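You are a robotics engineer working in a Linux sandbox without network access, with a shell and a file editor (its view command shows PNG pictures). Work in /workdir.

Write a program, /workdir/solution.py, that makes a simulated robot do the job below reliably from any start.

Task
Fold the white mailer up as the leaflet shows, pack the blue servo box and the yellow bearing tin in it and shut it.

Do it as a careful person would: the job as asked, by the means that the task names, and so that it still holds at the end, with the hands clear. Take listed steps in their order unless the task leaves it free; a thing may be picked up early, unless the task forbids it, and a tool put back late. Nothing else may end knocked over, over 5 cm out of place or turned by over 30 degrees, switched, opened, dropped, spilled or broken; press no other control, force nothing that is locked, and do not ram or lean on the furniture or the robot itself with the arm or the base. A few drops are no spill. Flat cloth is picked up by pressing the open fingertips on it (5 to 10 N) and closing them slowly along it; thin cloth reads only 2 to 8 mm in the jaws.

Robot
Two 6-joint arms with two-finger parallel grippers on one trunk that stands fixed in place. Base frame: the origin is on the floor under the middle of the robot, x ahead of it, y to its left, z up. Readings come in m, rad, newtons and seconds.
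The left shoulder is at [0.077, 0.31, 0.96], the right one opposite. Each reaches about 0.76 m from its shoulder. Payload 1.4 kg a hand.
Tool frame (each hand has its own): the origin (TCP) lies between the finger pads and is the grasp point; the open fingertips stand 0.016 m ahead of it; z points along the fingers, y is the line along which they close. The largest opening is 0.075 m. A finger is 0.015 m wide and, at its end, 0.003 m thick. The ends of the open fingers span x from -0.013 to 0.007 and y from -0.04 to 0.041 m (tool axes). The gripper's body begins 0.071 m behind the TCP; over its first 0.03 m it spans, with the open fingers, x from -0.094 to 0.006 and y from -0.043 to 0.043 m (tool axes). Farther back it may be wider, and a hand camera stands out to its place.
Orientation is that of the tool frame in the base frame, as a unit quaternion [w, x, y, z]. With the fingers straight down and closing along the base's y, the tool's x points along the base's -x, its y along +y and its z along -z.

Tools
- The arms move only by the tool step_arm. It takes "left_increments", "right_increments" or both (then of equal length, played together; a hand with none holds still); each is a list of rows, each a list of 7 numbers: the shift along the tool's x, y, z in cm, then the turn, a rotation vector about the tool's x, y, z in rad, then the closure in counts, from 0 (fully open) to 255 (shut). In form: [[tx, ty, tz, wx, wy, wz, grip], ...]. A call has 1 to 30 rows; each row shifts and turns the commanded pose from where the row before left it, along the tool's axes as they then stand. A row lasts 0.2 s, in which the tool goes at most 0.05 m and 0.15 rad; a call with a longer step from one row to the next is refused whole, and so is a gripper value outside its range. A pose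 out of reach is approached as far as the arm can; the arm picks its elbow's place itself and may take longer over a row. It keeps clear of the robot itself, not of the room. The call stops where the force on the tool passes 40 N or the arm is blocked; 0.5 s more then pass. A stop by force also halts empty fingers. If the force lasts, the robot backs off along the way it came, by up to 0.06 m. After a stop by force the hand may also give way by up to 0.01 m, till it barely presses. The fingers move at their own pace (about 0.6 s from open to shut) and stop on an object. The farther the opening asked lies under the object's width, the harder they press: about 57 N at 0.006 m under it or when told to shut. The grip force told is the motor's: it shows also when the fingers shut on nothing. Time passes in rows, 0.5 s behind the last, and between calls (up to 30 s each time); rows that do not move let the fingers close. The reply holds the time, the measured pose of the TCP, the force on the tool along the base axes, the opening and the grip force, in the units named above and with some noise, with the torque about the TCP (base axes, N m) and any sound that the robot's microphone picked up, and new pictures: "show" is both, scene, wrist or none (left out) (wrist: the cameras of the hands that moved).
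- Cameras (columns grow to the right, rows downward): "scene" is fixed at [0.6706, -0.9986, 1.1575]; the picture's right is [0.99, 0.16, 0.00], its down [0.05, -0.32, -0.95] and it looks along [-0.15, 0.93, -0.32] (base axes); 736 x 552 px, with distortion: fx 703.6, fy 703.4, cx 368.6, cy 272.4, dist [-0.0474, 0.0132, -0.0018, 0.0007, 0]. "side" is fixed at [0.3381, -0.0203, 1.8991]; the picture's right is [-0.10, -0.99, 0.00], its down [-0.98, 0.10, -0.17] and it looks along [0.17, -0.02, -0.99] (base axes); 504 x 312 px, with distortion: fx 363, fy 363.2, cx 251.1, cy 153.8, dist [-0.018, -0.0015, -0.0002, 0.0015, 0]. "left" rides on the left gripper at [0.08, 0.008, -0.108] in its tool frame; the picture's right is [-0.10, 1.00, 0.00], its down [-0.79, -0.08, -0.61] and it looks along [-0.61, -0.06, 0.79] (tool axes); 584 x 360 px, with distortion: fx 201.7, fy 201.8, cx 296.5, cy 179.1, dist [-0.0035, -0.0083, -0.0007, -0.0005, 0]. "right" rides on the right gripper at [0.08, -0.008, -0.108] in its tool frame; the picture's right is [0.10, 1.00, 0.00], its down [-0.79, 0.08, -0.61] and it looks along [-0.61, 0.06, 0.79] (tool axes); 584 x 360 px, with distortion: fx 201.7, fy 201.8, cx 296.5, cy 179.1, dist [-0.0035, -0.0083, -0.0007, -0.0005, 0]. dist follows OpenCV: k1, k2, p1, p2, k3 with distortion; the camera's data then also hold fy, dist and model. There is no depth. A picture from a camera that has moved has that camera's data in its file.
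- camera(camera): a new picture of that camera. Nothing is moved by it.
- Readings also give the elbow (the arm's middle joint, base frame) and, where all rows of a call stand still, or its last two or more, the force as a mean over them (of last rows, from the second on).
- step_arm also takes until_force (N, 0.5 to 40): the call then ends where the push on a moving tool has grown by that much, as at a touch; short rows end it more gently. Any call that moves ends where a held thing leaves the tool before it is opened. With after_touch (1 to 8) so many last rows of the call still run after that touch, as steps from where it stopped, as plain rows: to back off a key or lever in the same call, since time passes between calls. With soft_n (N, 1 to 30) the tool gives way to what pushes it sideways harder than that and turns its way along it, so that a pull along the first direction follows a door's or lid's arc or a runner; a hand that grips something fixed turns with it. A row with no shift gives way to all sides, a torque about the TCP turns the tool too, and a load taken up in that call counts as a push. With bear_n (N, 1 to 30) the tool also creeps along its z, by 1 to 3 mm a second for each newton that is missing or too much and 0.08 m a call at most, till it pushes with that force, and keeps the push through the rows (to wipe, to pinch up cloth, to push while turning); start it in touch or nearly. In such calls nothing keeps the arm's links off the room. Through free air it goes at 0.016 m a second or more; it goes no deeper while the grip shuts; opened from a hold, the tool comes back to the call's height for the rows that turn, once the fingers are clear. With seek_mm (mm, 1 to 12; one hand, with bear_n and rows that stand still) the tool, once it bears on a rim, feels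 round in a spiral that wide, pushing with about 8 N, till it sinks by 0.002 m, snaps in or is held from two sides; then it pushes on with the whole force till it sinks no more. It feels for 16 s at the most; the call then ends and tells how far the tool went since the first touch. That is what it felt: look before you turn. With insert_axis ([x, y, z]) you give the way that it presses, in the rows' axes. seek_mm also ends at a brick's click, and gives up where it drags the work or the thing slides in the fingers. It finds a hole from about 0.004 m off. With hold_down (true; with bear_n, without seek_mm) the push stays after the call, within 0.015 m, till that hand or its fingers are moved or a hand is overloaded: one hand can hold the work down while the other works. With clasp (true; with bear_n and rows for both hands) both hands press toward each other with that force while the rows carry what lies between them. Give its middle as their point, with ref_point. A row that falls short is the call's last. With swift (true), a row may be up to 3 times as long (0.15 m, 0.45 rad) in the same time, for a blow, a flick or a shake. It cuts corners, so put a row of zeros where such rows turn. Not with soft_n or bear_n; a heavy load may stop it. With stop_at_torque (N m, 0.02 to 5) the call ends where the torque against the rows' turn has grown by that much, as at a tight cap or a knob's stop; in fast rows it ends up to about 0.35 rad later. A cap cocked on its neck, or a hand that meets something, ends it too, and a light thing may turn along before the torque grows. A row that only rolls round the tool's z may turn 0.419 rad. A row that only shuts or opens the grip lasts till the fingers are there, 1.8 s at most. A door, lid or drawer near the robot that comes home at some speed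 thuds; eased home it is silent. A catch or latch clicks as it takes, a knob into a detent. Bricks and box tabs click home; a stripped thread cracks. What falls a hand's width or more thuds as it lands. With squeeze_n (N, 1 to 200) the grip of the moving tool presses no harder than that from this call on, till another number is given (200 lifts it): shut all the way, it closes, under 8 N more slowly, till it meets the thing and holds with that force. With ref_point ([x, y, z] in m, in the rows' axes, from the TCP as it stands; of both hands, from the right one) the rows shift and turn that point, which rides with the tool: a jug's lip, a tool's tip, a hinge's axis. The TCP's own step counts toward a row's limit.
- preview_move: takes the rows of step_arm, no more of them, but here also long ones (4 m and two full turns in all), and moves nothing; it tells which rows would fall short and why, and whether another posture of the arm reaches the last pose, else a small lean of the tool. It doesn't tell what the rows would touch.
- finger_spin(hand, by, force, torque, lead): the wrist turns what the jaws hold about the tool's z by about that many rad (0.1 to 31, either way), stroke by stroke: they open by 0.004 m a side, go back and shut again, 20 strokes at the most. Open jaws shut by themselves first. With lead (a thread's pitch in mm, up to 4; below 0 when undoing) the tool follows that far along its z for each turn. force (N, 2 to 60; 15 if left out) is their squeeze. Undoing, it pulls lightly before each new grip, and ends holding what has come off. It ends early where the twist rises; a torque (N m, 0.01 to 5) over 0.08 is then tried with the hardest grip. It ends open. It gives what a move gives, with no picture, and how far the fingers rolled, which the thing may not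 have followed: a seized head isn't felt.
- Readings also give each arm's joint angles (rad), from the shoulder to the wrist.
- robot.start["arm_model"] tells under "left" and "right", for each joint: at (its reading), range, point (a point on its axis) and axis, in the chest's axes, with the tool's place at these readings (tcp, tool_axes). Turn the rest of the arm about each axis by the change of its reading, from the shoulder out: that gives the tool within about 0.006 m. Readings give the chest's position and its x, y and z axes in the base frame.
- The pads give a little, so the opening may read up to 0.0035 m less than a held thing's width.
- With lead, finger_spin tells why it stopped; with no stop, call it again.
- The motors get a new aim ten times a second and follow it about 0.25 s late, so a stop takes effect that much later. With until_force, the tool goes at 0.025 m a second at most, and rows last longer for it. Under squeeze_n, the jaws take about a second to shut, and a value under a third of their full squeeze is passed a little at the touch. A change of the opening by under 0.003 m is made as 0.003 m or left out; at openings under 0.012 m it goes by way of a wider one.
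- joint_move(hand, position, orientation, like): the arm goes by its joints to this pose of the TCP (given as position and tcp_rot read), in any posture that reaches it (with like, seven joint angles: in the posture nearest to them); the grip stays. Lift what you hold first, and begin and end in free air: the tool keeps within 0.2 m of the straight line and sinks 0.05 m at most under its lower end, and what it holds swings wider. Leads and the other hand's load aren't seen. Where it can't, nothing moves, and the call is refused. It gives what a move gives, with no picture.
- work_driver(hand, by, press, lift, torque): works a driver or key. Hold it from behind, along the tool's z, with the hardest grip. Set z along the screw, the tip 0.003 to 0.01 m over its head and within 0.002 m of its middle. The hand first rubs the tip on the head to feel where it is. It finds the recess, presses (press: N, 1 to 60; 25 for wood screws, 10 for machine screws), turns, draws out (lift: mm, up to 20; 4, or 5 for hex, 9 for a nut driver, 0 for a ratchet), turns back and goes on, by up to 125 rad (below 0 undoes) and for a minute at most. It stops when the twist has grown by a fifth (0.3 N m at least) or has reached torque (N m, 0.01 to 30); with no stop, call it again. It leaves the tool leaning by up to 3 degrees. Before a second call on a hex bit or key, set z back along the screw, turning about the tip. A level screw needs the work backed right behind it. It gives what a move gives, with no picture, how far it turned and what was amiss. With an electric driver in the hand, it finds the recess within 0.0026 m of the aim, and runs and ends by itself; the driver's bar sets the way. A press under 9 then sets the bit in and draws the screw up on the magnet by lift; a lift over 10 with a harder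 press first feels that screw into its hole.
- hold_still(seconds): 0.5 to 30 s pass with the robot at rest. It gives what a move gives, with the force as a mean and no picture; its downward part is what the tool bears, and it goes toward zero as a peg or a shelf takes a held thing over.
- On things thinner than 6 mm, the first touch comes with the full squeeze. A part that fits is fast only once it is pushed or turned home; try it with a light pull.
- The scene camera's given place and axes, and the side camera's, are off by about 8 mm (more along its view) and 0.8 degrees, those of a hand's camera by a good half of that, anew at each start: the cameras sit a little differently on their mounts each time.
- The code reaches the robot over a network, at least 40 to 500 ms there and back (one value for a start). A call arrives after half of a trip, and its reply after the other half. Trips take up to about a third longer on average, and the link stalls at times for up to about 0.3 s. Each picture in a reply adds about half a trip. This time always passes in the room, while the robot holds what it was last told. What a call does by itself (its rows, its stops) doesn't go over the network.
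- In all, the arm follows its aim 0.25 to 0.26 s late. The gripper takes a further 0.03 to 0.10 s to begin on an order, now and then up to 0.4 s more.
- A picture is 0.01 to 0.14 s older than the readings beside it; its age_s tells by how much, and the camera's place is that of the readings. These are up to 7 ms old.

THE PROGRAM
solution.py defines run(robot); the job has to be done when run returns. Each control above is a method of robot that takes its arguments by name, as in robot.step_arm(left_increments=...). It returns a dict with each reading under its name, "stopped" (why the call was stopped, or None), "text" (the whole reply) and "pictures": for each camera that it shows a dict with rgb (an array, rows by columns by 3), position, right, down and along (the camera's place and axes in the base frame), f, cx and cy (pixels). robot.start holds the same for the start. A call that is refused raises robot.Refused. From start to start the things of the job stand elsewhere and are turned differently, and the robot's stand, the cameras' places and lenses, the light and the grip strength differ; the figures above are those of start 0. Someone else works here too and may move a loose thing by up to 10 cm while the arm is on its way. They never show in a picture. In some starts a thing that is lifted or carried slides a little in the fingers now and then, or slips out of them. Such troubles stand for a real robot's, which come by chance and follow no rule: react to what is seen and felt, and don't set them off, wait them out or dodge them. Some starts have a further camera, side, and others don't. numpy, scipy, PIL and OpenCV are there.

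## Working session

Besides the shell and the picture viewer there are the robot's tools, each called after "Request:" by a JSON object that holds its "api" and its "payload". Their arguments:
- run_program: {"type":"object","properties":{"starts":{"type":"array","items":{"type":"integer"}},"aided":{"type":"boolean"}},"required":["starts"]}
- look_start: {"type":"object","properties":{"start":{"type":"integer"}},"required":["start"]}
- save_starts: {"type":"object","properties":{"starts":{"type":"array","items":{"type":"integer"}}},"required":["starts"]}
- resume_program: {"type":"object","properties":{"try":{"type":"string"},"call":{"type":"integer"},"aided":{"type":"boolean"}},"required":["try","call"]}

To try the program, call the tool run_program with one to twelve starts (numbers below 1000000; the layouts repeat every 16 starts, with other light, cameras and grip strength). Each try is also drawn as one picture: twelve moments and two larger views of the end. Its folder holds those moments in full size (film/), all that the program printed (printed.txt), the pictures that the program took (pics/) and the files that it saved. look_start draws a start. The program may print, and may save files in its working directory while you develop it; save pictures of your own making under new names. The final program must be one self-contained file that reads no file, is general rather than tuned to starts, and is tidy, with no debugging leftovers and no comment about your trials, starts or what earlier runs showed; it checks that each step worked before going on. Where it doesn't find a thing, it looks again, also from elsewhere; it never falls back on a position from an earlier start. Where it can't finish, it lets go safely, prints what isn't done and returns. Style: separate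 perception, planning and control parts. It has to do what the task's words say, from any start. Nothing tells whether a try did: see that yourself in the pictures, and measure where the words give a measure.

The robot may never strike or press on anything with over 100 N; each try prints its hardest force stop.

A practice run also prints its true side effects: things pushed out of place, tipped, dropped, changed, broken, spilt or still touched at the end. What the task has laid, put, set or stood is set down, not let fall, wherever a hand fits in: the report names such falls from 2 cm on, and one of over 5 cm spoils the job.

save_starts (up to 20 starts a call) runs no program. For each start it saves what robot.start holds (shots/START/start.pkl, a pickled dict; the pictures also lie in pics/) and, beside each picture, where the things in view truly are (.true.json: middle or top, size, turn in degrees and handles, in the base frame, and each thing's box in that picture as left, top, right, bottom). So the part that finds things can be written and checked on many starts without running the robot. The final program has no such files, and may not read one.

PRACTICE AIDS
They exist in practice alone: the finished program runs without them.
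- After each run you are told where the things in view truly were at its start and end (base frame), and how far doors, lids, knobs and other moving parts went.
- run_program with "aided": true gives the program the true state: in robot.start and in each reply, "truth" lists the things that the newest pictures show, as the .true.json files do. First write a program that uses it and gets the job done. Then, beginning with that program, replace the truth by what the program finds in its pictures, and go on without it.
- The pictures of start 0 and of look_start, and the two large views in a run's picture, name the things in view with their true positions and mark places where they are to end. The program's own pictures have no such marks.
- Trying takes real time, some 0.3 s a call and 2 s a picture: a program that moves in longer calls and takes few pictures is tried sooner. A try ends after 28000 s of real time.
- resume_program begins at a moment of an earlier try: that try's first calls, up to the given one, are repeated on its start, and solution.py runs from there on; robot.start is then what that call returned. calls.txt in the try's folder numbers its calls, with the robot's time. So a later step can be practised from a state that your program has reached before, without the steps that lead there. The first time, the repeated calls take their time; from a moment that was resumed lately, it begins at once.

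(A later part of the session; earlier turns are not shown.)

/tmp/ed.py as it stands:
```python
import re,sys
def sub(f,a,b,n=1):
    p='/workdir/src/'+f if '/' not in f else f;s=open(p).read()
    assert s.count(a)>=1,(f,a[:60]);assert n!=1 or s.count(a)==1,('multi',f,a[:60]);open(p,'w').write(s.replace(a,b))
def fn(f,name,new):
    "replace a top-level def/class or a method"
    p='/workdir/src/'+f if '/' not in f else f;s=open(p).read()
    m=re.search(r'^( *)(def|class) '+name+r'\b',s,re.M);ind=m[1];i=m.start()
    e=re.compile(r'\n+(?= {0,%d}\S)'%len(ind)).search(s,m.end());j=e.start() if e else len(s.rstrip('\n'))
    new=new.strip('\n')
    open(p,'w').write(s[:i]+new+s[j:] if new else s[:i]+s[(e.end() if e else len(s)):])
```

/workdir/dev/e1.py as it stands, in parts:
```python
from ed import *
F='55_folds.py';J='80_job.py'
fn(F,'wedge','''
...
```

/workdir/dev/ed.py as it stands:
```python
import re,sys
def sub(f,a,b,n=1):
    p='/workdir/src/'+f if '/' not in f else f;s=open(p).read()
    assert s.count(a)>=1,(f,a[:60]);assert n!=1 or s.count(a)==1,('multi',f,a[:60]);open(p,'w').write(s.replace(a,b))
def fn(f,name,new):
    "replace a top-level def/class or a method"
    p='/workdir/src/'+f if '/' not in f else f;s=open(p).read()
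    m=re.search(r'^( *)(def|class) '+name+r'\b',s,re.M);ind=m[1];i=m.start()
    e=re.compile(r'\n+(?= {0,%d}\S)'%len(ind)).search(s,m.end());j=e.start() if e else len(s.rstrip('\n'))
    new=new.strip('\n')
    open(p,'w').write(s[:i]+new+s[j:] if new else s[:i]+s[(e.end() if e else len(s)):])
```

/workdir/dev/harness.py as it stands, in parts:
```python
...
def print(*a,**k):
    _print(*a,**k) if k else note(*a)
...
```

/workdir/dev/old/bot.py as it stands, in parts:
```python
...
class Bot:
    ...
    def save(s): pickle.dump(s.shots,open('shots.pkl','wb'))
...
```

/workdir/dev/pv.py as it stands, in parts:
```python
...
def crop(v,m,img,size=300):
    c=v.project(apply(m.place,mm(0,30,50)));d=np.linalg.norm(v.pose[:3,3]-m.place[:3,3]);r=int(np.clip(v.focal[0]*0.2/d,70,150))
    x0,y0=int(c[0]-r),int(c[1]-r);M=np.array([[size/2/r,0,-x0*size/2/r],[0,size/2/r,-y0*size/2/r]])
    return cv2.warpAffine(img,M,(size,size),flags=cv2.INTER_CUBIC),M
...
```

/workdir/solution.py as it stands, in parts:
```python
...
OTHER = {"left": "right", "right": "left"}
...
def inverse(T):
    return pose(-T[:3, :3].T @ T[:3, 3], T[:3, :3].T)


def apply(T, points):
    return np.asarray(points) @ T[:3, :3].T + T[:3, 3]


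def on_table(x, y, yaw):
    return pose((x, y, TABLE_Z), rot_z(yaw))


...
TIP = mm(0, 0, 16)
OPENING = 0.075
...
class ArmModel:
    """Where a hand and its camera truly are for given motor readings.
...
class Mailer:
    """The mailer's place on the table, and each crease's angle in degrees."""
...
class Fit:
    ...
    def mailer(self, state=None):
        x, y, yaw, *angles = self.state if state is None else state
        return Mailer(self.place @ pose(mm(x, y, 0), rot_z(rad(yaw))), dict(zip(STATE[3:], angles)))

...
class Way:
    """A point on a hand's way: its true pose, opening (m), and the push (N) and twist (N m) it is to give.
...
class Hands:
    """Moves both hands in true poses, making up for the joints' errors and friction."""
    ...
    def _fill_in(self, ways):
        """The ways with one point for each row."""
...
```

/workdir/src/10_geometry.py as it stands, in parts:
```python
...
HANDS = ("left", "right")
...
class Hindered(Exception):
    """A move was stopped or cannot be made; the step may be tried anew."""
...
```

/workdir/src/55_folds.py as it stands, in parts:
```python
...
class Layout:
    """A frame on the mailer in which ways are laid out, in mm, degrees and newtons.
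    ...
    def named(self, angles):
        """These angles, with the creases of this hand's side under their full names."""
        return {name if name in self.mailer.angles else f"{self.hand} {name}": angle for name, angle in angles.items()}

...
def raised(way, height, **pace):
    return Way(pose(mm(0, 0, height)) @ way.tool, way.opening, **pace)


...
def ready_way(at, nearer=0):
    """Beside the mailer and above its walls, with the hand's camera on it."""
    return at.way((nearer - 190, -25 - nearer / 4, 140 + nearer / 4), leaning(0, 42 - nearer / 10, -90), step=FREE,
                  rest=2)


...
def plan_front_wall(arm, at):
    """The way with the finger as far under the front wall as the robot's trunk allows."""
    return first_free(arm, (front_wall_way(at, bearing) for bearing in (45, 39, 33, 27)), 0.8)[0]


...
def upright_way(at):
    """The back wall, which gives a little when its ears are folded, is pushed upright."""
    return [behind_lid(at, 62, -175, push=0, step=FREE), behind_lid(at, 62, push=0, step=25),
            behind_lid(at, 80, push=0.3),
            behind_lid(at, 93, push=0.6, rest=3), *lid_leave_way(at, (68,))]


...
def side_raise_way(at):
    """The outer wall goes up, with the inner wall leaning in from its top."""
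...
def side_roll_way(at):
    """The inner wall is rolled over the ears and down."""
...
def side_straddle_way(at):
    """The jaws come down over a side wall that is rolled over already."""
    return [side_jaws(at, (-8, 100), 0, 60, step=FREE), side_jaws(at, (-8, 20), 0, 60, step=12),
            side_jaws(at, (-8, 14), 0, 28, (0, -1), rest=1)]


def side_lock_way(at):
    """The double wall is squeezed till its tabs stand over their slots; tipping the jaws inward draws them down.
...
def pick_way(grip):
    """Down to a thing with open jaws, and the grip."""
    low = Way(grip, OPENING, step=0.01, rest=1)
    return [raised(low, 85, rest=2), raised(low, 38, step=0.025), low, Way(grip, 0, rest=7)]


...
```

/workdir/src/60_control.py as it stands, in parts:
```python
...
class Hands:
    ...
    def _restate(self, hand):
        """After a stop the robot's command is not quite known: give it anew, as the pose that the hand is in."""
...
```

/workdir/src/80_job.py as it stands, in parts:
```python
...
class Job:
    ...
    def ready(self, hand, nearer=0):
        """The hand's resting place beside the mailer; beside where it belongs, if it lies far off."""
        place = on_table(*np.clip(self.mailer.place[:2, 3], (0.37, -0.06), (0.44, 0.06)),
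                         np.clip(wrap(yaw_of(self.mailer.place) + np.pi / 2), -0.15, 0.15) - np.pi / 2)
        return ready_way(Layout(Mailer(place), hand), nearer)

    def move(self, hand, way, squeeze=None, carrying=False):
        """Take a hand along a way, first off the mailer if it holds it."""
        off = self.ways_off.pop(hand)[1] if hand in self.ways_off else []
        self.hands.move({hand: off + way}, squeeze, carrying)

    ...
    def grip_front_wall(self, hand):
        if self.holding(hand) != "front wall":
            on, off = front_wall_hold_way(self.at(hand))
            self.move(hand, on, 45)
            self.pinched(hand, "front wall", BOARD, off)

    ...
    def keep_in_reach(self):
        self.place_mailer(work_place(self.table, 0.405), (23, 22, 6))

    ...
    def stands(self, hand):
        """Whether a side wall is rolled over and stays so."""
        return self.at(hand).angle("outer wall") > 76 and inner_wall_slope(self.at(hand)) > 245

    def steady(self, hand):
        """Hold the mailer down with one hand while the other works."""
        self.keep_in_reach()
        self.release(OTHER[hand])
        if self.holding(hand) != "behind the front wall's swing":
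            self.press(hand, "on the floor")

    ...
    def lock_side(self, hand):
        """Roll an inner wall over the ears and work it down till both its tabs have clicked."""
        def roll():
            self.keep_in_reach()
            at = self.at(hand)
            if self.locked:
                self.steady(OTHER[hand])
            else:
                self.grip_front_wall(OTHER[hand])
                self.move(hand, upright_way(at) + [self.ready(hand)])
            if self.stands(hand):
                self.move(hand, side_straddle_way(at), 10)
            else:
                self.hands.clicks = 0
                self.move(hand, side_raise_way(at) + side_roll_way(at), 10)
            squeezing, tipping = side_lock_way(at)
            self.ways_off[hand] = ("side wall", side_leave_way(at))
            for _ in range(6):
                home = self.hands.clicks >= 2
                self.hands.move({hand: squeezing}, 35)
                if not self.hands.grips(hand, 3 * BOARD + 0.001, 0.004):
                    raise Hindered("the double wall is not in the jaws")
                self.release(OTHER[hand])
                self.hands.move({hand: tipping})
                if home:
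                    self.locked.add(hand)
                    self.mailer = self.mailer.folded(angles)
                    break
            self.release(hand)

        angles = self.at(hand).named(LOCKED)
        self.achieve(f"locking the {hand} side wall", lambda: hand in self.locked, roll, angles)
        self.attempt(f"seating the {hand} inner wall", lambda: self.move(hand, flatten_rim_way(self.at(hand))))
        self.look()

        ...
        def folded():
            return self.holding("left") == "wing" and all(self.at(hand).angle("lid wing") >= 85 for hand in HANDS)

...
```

View /tmp/m.png

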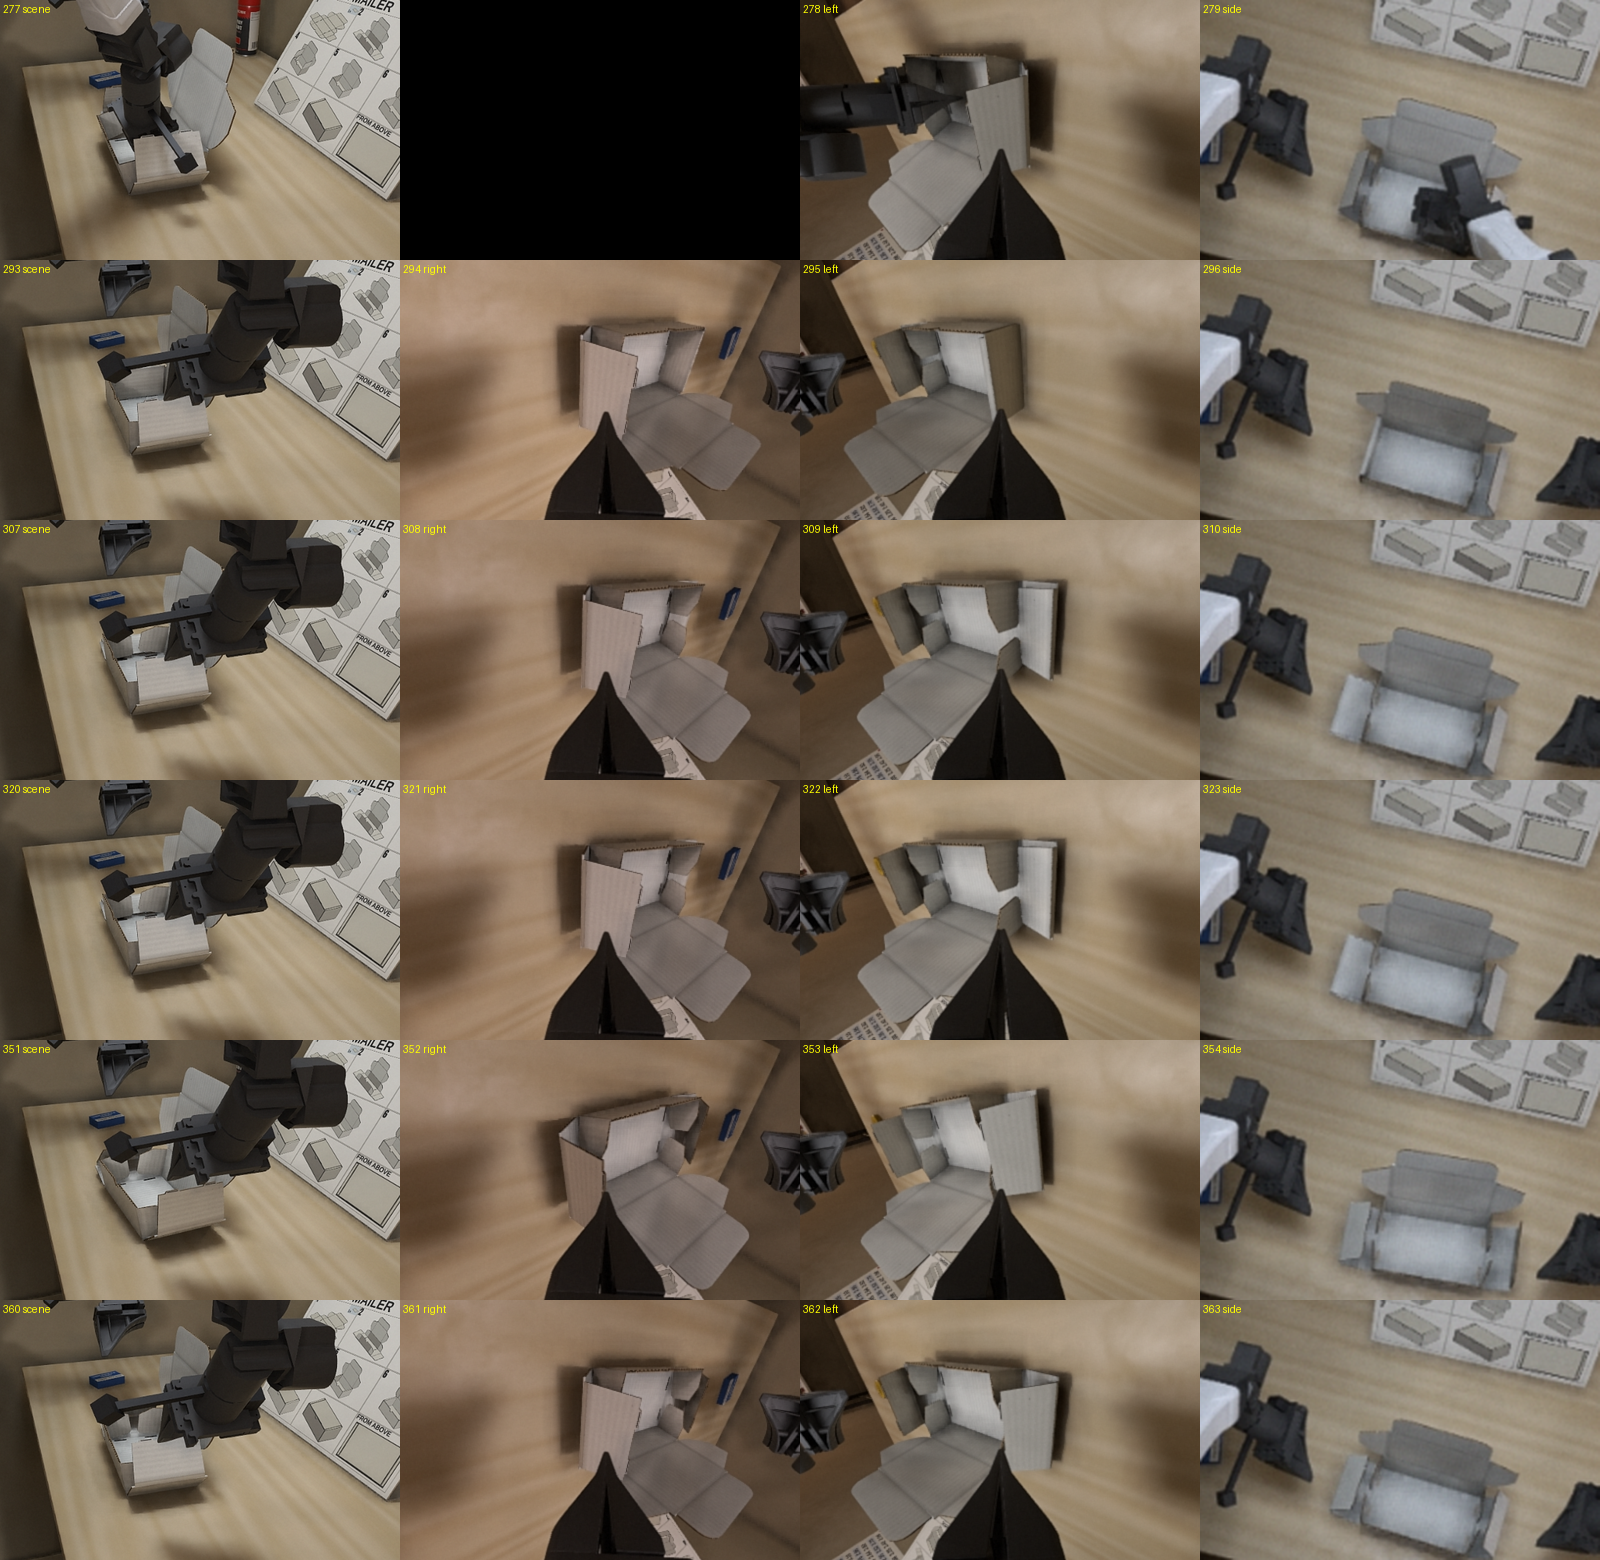

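```bash
cd /workdir; python3 - <<'EOF'
from PIL import Image,ImageDraw
d='runs/139_start101/pics/'
im=Image.new('RGB',(1500,1000))
for k,(n,c,b) in enumerate([(294,'right',(260,50,420,190)),(295,'left',(170,50,330,190)),(296,'side',(225,120,345,215)),(308,'right',(260,50,420,190)),(309,'left',(210,50,370,190)),(310,'side',(215,120,335,215))]):
    a=Image.open(f'{d}{n}_{c}.png').convert('RGB').crop(b).resize((500,450),Image.LANCZOS);im.paste(a,(500*(k%3),450*(k//3)))
im.crop((0,0,1500,900)).save('/tmp/m.png')
EOF
grep -hE "^ [0-9]+ (roll|grip_front_wall)" runs/13[34]_*/log.txt | cut -c1-110 | head -40
```

```text
 258 grip_front_wall r[ 43 -55  29] w2/60 F17 FW=88 @404,-1,-91
 260 roll l[-193  -24  138] w0/44 F4 BW=86 LOW=44 @404,-1,-91
 263 roll l[-90 -17  12] w28/0 F1 LFE=89 LBE=89 LOW=89 LWT=85 LIW=77 @404,-2,-91
 264 roll l[-96 -17  12] w8/39 F2 LWT=74 LIW=106 @404,-1,-91
 266 roll l[-94 -19  12] w17/0 F4 LWT=83 LIW=96 ROW=43 @401,3,-93
 267 roll l[-97 -21  12] w9/38 F2  @402,1,-92
 268 roll l[-94 -21  12] w17/0 F3  @402,3,-93
 279 roll r[ 86 -19  18] w27/4 F8 RFE=90 RBE=90 ROW=90 RWT=99 RIW=59 @403,3,-93
 280 roll r[ 90 -20  19] w16/27 F5 RWT=73 RIW=98 @403,3,-93
 283 roll r[ 91 -20  12] w18/0 F3 BW=89 RWT=87 RIW=92 @395,-1,-91
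 284 roll r[ 94 -21  11] w9/37 F1  @396,1,-92
 285 roll r[ 91 -23  12] w16/0 F2  @395,0,-89
 282 grip_front_wall r[ 42 -58  31] w2/54 F17 FW=88 LBE=80 RFE=84 @416,8,-90
 284 roll l[-190  -31  140] w0/42 F4 BW=85 LOW=44 @416,8,-90
 287 roll l[-87 -22  14] w28/1 F3 LFE=89 LBE=89 LOW=89 LWT=86 LIW=75 @416,8,-90
 288 roll l[-94 -22  15] w9/34 F3 LWT=69 LIW=111 @416,8,-90
 290 roll l[-92 -23  13] w17/0 F1 BW=88 LWT=79 LIW=101 @411,14,-91
 291 roll l[-95 -25  13] w9/32 F2 ROW=44 @412,11,-91
 292 roll l[-92 -23  15] w17/0 F4  @410,12,-92
 303 roll r[ 87 -15  16] w28/1 F4 RFE=90 RBE=90 ROW=90 RWT=99 RIW=59 @410,12,-92
 304 roll r[ 95 -16  17] w9/37 F2 RWT=74 RIW=107 @410,12,-92
 306 roll r[ 93 -15  15] w17/0 F3 RWT=84 RIW=96 @401,10,-90
 307 roll r[ 96 -15  15] w9/33 F2  @402,13,-91
 308 roll r[ 93 -13  14] w17/0 F4 RWT=86 @400,11,-90
 275 grip_front_wall r[ 45 -56  31] w2/50 F15 FW=88 LFE=85 LBE=85 RFE=84 @427,-4,-89
 277 roll l[-188  -21  140] w0/34 F2 BW=84 ROW=43 @427,-4,-89
 280 roll l[-89 -15  14] w27/1 F4 LFE=89 LBE=90 LOW=89 LWT=94 LIW=67 @427,-4,-89
 281 roll l[-95 -15  16] w8/32 F3 LWT=70 LIW=110 @427,-4,-89
 283 roll l[-94 -16  14] w17/0 F4 BW=87 LWT=81 LIW=98 @422,-4,-92
 284 roll l[-97 -15  14] w9/34 F2  @424,-6,-90
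 285 roll l[-94 -18  14] w17/0 F4  @423,-5,-92
 296 roll r[ 86 -17  18] w26/6 F6 RFE=90 RBE=90 ROW=90 RWT=99 RIW=60 @423,-5,-92
 297 roll r[ 94 -18  19] w9/32 F3 RWT=75 RIW=105 @423,-5,-92
 299 roll r[ 93 -19  14] w17/0 F5 RWT=84 RIW=96 @418,-7,-90
 300 roll r[ 95 -19  14] w9/35 F3  @421,-5,-92
 301 roll r[ 93 -19  14] w16/0 F2 RWT=86 RIW=93 @417,-7,-90
 237 grip_front_wall r[ 43 -57  31] w2/50 F19 FW=89 @401,-2,-91
 239 roll l[-190  -28  139] w0/36 F3 BW=86 LFE=85 @401,-2,-91
 242 roll l[-88 -17  15] w28/1 F3 LFE=89 LBE=89 LOW=89 LWT=97 LIW=62 ROW=45 @401,-2,-91
 243 roll l[-95 -19  16] w9/33 F1 LWT=76 LIW=105 @401,-2,-91
```

View /tmp/m.png

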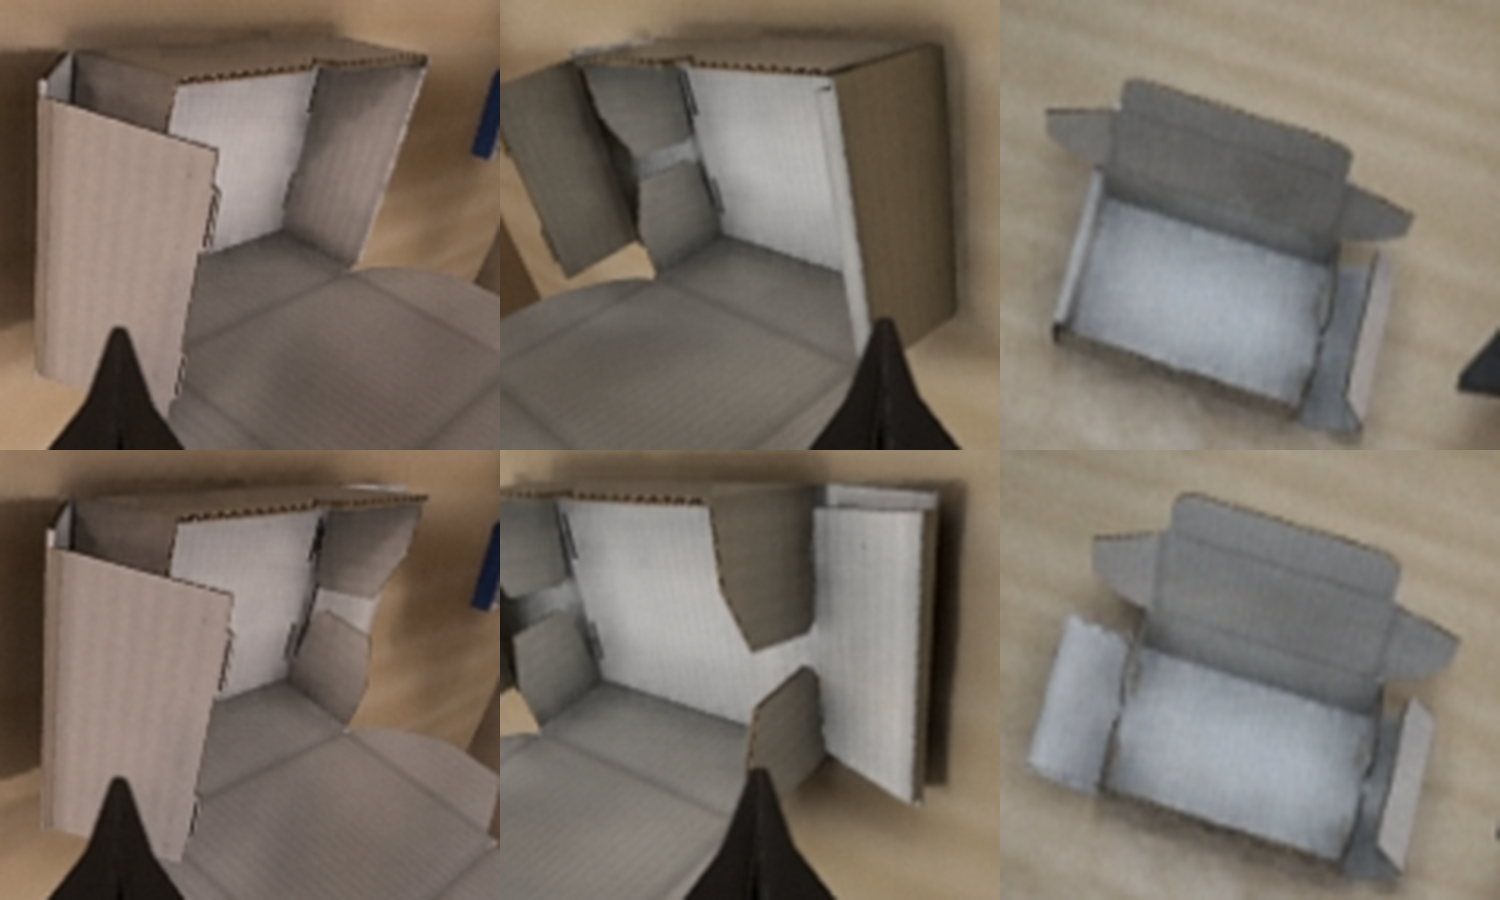

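```bash
cd /workdir; cp solution.py dev/final_v1.py; cd dev; cat > e_.py <<'EOF'
from ed import *
sub('80_job.py','''        def roll():
            self.keep_in_reach()
            at = self.at(hand)
            if self.locked:
                self.steady(OTHER[hand])
            else:
                self.grip_front_wall(OTHER[hand])
                self.move(hand, upright_way(at) + [self.ready(hand)])
            if self.stands(hand):
                self.move(hand, side_straddle_way(at), 10)
            else:
                self.hands.clicks = 0
                self.move(hand, side_raise_way(at) + side_roll_way(at), 10)
            squeezing, tipping = side_lock_way(at)
''','''        def straddle():
            """Only friction keeps a rolled wall standing: nothing else is touched first, and it may yet spring open."""
            self.move(hand, side_straddle_way(self.at(hand)), 10)
            self.mailer = self.mailer.folded(self.at(hand).named({"outer wall": 45, "wall top": 49, "inner wall": 23}))

        def roll():
            self.keep_in_reach()
            at = self.at(hand)
            if self.locked:
                self.steady(OTHER[hand])
            else:
                self.grip_front_wall(OTHER[hand])
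                self.move(hand, upright_way(at) + [self.ready(hand)])
            self.hands.clicks = 0
            self.move(hand, side_raise_way(at) + side_roll_way(at), 10)

        def lock():
            if self.stands(hand):
                straddle()
            else:
                roll()
            at = self.at(hand)
            squeezing, tipping = side_lock_way(at)
''')
sub('80_job.py','''lambda: hand in self.locked, roll, angles)''','''lambda: hand in self.locked, lock, angles)''')
sub('55_folds.py','''    low = Way(grip, OPENING, step=0.01, rest=1)
    return [raised(low, 85, rest=2), raised(low, 38, step=0.025), low, Way(grip, 0, rest=7)]
''','''    low = Way(grip, OPENING, step=0.004, rest=1)
    return [raised(low, 85, rest=2), raised(low, 38, step=0.025), raised(low, 16, step=0.01), low,
            Way(grip, 0, rest=7)]
''')
EOF
python3 e_.py; cd ..; dev/final; cat > /tmp/r.py <<'EOF'
import sys;sys.path.insert(0,'/workdir')
from solution import *
h=Hands.__new__(Hands)
for fw in (12,18,25):
    m=Mailer(on_table(.41,0,-np.pi/2),{'front wall':fw,'back wall':84});at=Layout(m,'left');arm=ArmModel('left',np.eye(4))
    h.goal={'left':ready_way(at)}
    d=h._fill_in({'left':plan_front_wall(arm,at)})['left']
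    print(fw,[(k+1,*np.round(1000*apply(inverse(m.place)@w.tool,TIP)).astype(int).tolist(),'S' if w.slack else '') for k,w in enumerate(d[:32])][10:])
EOF
python3 /tmp/r.py; grep -n "== sides" runs/134_start50/log.txt runs/134_start49/log.txt; grep -h -B3 -A3 "While folding the front wall" runs/1[23]*/log.txt | cut -c1-160 | head -40
```

```text
2561 solution.py
12 [(11, -67, -103, 103, ''), (12, -58, -111, 100, ''), (13, -50, -121, 97, ''), (14, -42, -131, 94, ''), (15, -42, -131, 72, ''), (16, -42, -131, 51, ''), (17, -42, -131, 29, ''), (18, -42, -131, 24, ''), (19, -42, -131, 19, ''), (20, -42, -131, 14, ''), (21, -42, -131, 9, ''), (22, -42, -131, 9, ''), (23, -42, -121, 9, ''), (24, -42, -112, 9, ''), (25, -42, -112, 9, ''), (26, -42, -109, 16, ''), (27, -42, -105, 23, ''), (28, -42, -99, 30, ''), (29, -42, -93, 37, 'S'), (30, -42, -85, 43, ''), (31, -42, -76, 49, ''), (32, -42, -68, 51, '')]
18 [(11, -67, -103, 103, ''), (12, -58, -111, 100, ''), (13, -50, -121, 97, ''), (14, -42, -131, 94, ''), (15, -42, -131, 72, ''), (16, -42, -131, 51, ''), (17, -42, -131, 29, ''), (18, -42, -131, 24, ''), (19, -42, -131, 19, ''), (20, -42, -131, 14, ''), (21, -42, -131, 9, ''), (22, -42, -131, 9, ''), (23, -42, -121, 9, ''), (24, -42, -112, 9, ''), (25, -42, -112, 9, ''), (26, -42, -109, 16, ''), (27, -42, -105, 23, ''), (28, -42, -99, 30, ''), (29, -42, -93, 37, 'S'), (30, -42, -85, 43, ''), (31, -42, -76, 49, ''), (32, -42, -68, 51, '')]
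25 [(11, -67, -103, 103, ''), (12, -58, -111, 100, ''), (13, -50, -121, 97, ''), (14, -42, -131, 94, ''), (15, -42, -131, 72, ''), (16, -42, -131, 51, ''), (17, -42, -131, 29, ''), (18, -42, -131, 24, ''), (19, -42, -131, 19, ''), (20, -42, -131, 14, ''), (21, -42, -131, 9, ''), (22, -42, -131, 9, ''), (23, -42, -121, 10, ''), (24, -42, -112, 11, ''), (25, -42, -112, 11, ''), (26, -42, -109, 17, ''), (27, -42, -105, 23, ''), (28, -42, -99, 30, ''), (29, -42, -93, 37, 'S'), (30, -42, -85, 43, ''), (31, -42, -76, 49, ''), (32, -42, -68, 51, '')]
runs/134_start50/log.txt:121:== sides call 272 t=916
runs/134_start49/log.txt:114:== sides call 253 t=814
```

```bash
cd /workdir; cat > dev/x.py <<'EOF'
CFG.update(verbose=True,stop='pack')
_grips=Hands.grips;_once=set()
def grips(self,hand,width,slack):
    if abs(width-.010)<1e-4 and hand not in _once:
        _once.add(hand)
        for h in HANDS: self._restate(h)
        raise Hindered('injected')
    return _grips(self,hand,width,slack)
Hands.grips=grips
EOF
dev/mk dev/x.py
```

```text
(no output)
```

Request:
{"api": "resume_program", "payload": {"try": "134_start49", "call": 253, "aided": true}}

```text
start 49: the program ran to its end; ended at 1150 s after 100 calls; force stops 0; side effects: none; picture: runs/140_start49/film.png
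truly, at the start (base frame, m): white mailer middle [0.379, -0.068, 0.741], turned -93.0 degrees; blue servo box middle [0.455, 0.297, 0.75], turned -53.0 degrees; white mailer inside top [0.383, -0.068, 0.743], turned -93.0 degrees; yellow bearing tin middle [0.441, -0.378, 0.748], turned 55.0 degrees; white mailer left front ear middle [0.301, 0.056, 0.741], turned to -0.0 degrees (shut 90.0, open 0.0); white mailer left wall top middle [0.387, 0.093, 0.741], turned to 0.0 degrees (shut 90.0, open 0.0); white mailer left outer wall middle [0.386, 0.06, 0.741], turned to -0.0 degrees (shut 90.0, open 0.0); white mailer left inner wall middle [0.389, 0.125, 0.741], turned to 0.0 degrees (shut 90.0, open 0.0); white mailer front wall middle [0.293, -0.063, 0.741], turned to 0.0 degrees (shut 90.0, open 0.0); white mailer left back ear middle [0.47, 0.047, 0.741], turned to 0.0 degrees (shut 90.0, open 0.0); white mailer back wall middle [0.465, -0.073, 0.741], turned to -0.0 degrees (shut 90.0, open 0.0); white mailer left lid wing middle [0.556, 0.031, 0.741], turned to 0.0 degrees (shut 90.0, open 0.0); white mailer right front ear middle [0.287, -0.183, 0.741], turned to -0.0 degrees (shut 90.0, open 0.0); white mailer lid middle [0.549, -0.077, 0.741], turned to -0.0 degrees (shut 90.0, open 0.0); white mailer right outer wall middle [0.371, -0.196, 0.741], turned to -0.0 degrees (shut 90.0, open 0.0); white mailer right inner wall middle [0.368, -0.261, 0.741], turned to 0.0 degrees (shut 90.0, open 0.0)
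truly, at the end (base frame, m): white mailer middle [0.417, 0.011, 0.741], turned -87.0 degrees; blue servo box middle [0.413, 0.047, 0.753], turned 1.0 degrees; white mailer inside top [0.421, 0.012, 0.743], turned -87.0 degrees; yellow bearing tin middle [0.402, -0.025, 0.751], turned 143.0 degrees; white mailer left lid wing middle [0.466, 0.122, 0.856], turned to 10.2 degrees (shut 90.0, open 0.0); white mailer right lid wing middle [0.479, -0.094, 0.856], turned to 0.1 degrees (shut 90.0, open 0.0); white mailer left wall top middle [0.412, 0.107, 0.8], turned to 92.2 degrees (shut 90.0, open 0.0); white mailer right wall top middle [0.421, -0.084, 0.8], turned to 92.9 degrees (shut 90.0, open 0.0); white mailer left outer wall middle [0.412, 0.11, 0.771], turned to 89.5 degrees (shut 90.0, open 0.0); white mailer right outer wall middle [0.421, -0.087, 0.771], turned to 89.5 degrees (shut 90.0, open 0.0); white mailer left inner wall middle [0.412, 0.103, 0.771], turned to 87.1 degrees (shut 90.0, open 0.0); white mailer right inner wall middle [0.421, -0.08, 0.771], turned to 86.4 degrees (shut 90.0, open 0.0); white mailer left back ear middle [0.444, 0.108, 0.77], turned to 89.5 degrees (shut 90.0, open 0.0); white mailer lid middle [0.474, 0.014, 0.855], turned to -0.3 degrees (shut 90.0, open 0.0); white mailer tuck flap middle [0.476, 0.014, 0.936], turned to -0.0 degrees (shut 90.0, open 0.0); white mailer front wall middle [0.36, 0.009, 0.771], turned to 89.4 degrees (shut 90.0, open 0.0)
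truly, parts that move: white mailer left front ear turns from 90 (shut) to 0 (open) degrees: -0 at the start, -16.7 to 93.8 on the way, 89.5 at the end; white mailer left wall top turns from 90 (shut) to 0 (open) degrees: 0 at the start, -0.4 to 92.4 on the way, 92.2 at the end; white mailer left outer wall turns from 90 (shut) to 0 (open) degrees: -0 at the start, -0.1 to 90.4 on the way, 89.5 at the end; white mailer left inner wall turns from 90 (shut) to 0 (open) degrees: 0 at the start, 0 to 103.9 on the way, 87.1 at the end; white mailer front wall turns from 90 (shut) to 0 (open) degrees: 0 at the start, 0 to 140.6 on the way, 89.4 at the end; white mailer left back ear turns from 90 (shut) to 0 (open) degrees: 0 at the start, -7.8 to 94.2 on the way, 89.5 at the end; white mailer back wall turns from 90 (shut) to 0 (open) degrees: -0 at the start, -0.2 to 136.4 on the way, 89.4 at the end; white mailer left lid wing turns from 90 (shut) to 0 (open) degrees: 0 at the start, 0 to 33.5 on the way, 10.2 at the end
```

```bash
cd /workdir; cat runs/140_start49/log.txt | cut -c1-170
```

```text
resumed /workdir/runs/134_start49/ck_sides.pkl 0.0006
 254 grip_front_wall r[ 44 -57  28] w2/58 F17 FW=89 @415,10,-89
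 256 roll l[-189  -22  138] w0/6 F3 BW=85 LBE=82 LLW=10 @415,10,-89
 259 roll l[-86 -16  14] w28/0 F4 LFE=90 LBE=90 LOW=90 LWT=90 LIW=69 ROW=44 @416,10,-90
 260 lock l[-94 -17  15] w9/37 F3 LWT=76 LIW=104 @416,10,-90
While locking the left side wall: injected.
 263 back_off l[-106  -17  100] w74/0 F3  @416,10,-90
 264 back_off r[ 71 -56 106] w40/0 F1  @416,10,-90
 265 gather l[-189  -26  138] w0/42 F0 r[190 -23 139] w0/33 F2  @416,10,-90
LOOK 269 [0] q0.35 FW=88 BW=86 LBE=89 LOW=89 LWT=80 LIW=100 @417,2,-92
 270 straddle l[-93 -22   9] w48/0 F4  @416,10,-90
 271 lock l[-96 -25   7] w9/34 F1  @415,11,-90
  #272 heard: click, click
 272 lock l[-92 -25  13] w17/0 F2 BW=87 LWT=81 LIW=98 @417,13,-93
 273 lock l[-95 -26  13] w9/35 F2  @422,11,-90
 274 lock l[-92 -25  13] w17/0 F2 LWT=84 LIW=96 @420,14,-91
 275 release l[-185  -30  139] w4/0 F5 RBE=83 @420,14,-91
 276 gather l[-185  -31  139] w0/33 F2 r[195 -24 140] w0/32 F3  @420,14,-91
LOOK 280 [1] q0.35  @420,6,-93
 281 lock_side l[-148  -28  104] w0/34 F2 LWT=92 LIW=87 @419,14,-91
 282 gather l[-191  -21  141] w0/33 F2 r[189 -24 141] w0/33 F4  @419,14,-91
LOOK 286 [2] q0.33  @419,5,-93
== left call 287 t=936
 288 press l[-36   7  10] w0/34 F23  @419,14,-91
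 291 roll r[ 86 -15  16] w27/4 F5 RFE=90 RBE=90 ROW=90 RWT=99 RIW=60 @419,14,-92
 292 lock r[ 94 -17  17] w9/34 F4 RWT=73 RIW=107 @420,14,-92
While locking the right side wall: injected.
 295 back_off l[-75 -26 100] w0/34 F3  @420,14,-92
 296 back_off r[107 -21  99] w75/0 F3 RWT=76 RIW=103 @420,13,-91
 297 gather l[-191  -24  140] w0/33 F2 r[190 -28 138] w39/0 F2  @420,13,-91
LOOK 301 [3] q0.34 ROW=89 RWT=88 RIW=100 @420,5,-93 ERR RWT:76>88
 302 straddle r[ 94 -24   9] w33/0 F1  @420,13,-91
 303 lock r[ 95 -23   9] w9/37 F2  @418,10,-91
  #304 heard: click, click
 304 lock r[ 92 -21  14] w17/0 F3 RWT=83 RIW=96 @417,10,-89
 305 lock r[ 94 -24  10] w9/36 F1  @417,11,-90
 306 lock r[ 92 -23  14] w17/0 F5 RWT=87 RIW=92 @416,12,-87
 307 release r[188 -35 139] w0/33 F4  @416,12,-87
 308 gather l[-194   -7  140] w0/34 F3 r[188 -35 139] w0/33 F1  @416,12,-87
LOOK 312 [4] q0.36  @417,4,-89
 313 lock_side r[148 -28 103] w0/34 F2 RWT=93 RIW=86 @416,12,-87
 314 gather l[-191  -23  139] w0/34 F4 r[190 -26 140] w0/34 F2  @416,12,-87
LOOK 318 [5] q0.37  @416,4,-89
== right call 319 t=1041
 320 pick l[-414   51   91] w75/0 F3  @416,12,-87
find b [6] 458,420 off 1
 322 pick l[-416   45    5] w46/17 F1  @416,12,-87
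 324 carry l[-36  -6   9] w46/17 F6  @417,11,-87
 325 carry l[-33 -51 103] w55/0 F2  @417,11,-87
 326 gather l[-193  -24  140] w0/44 F0 r[191 -26 140] w0/33 F1  @417,11,-87
LOOK 330 [7] q0.33  @417,3,-89
find b [8] 418,41 off 5
 331 pick r[420   1  92] w74/0 F2  @417,11,-87
find y [9] 423,-417 off 4
 333 pick r[420   1   6] w0/2 F1  @417,11,-87
While packing the yellow bearing tin: the yellow bearing tin is not in the jaws.
 335 back_off l[-240  -24  223] w0/45 F2  @417,11,-87
 336 back_off r[419 -37  97] w0/3 F3  @417,11,-87
 337 gather l[-190  -27  140] w0/44 F1 r[192 -26 140] w0/2 F3  @417,11,-87
LOOK 341 [10] q0.36  @417,4,-89
find y [11] 351,-381 off 3
 342 pick r[387 -77  94] w75/0 F0  @417,11,-87
find y [12] 350,-383 off 5
 344 pick r[392 -80   5] w48/16 F1  @417,11,-87
 346 carry r[34 -5  7] w48/16 F6  @417,11,-87
 347 carry r[ 31 -48 103] w58/0 F2  @417,11,-87
 348 gather l[-191  -27  137] w0/45 F1 r[190 -27 139] w0/38 F3  @417,11,-87
LOOK 352 [13] q0.36  @416,4,-89
find y [14] 400,-33 off 1
== pack call 353 t=1150
END FW=89 BW=89 LFE=90 LBE=90 LLW=10 LOW=90 LWT=92 LIW=87 RFE=90 RBE=90 ROW=90 RWT=93 RIW=86 @417,11,-87 calls 353 real 474 from 07:54:13
```

```bash
cd /workdir; dev/final; cp solution.py dev/final_v2.py
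```

```text
2561 solution.py
```

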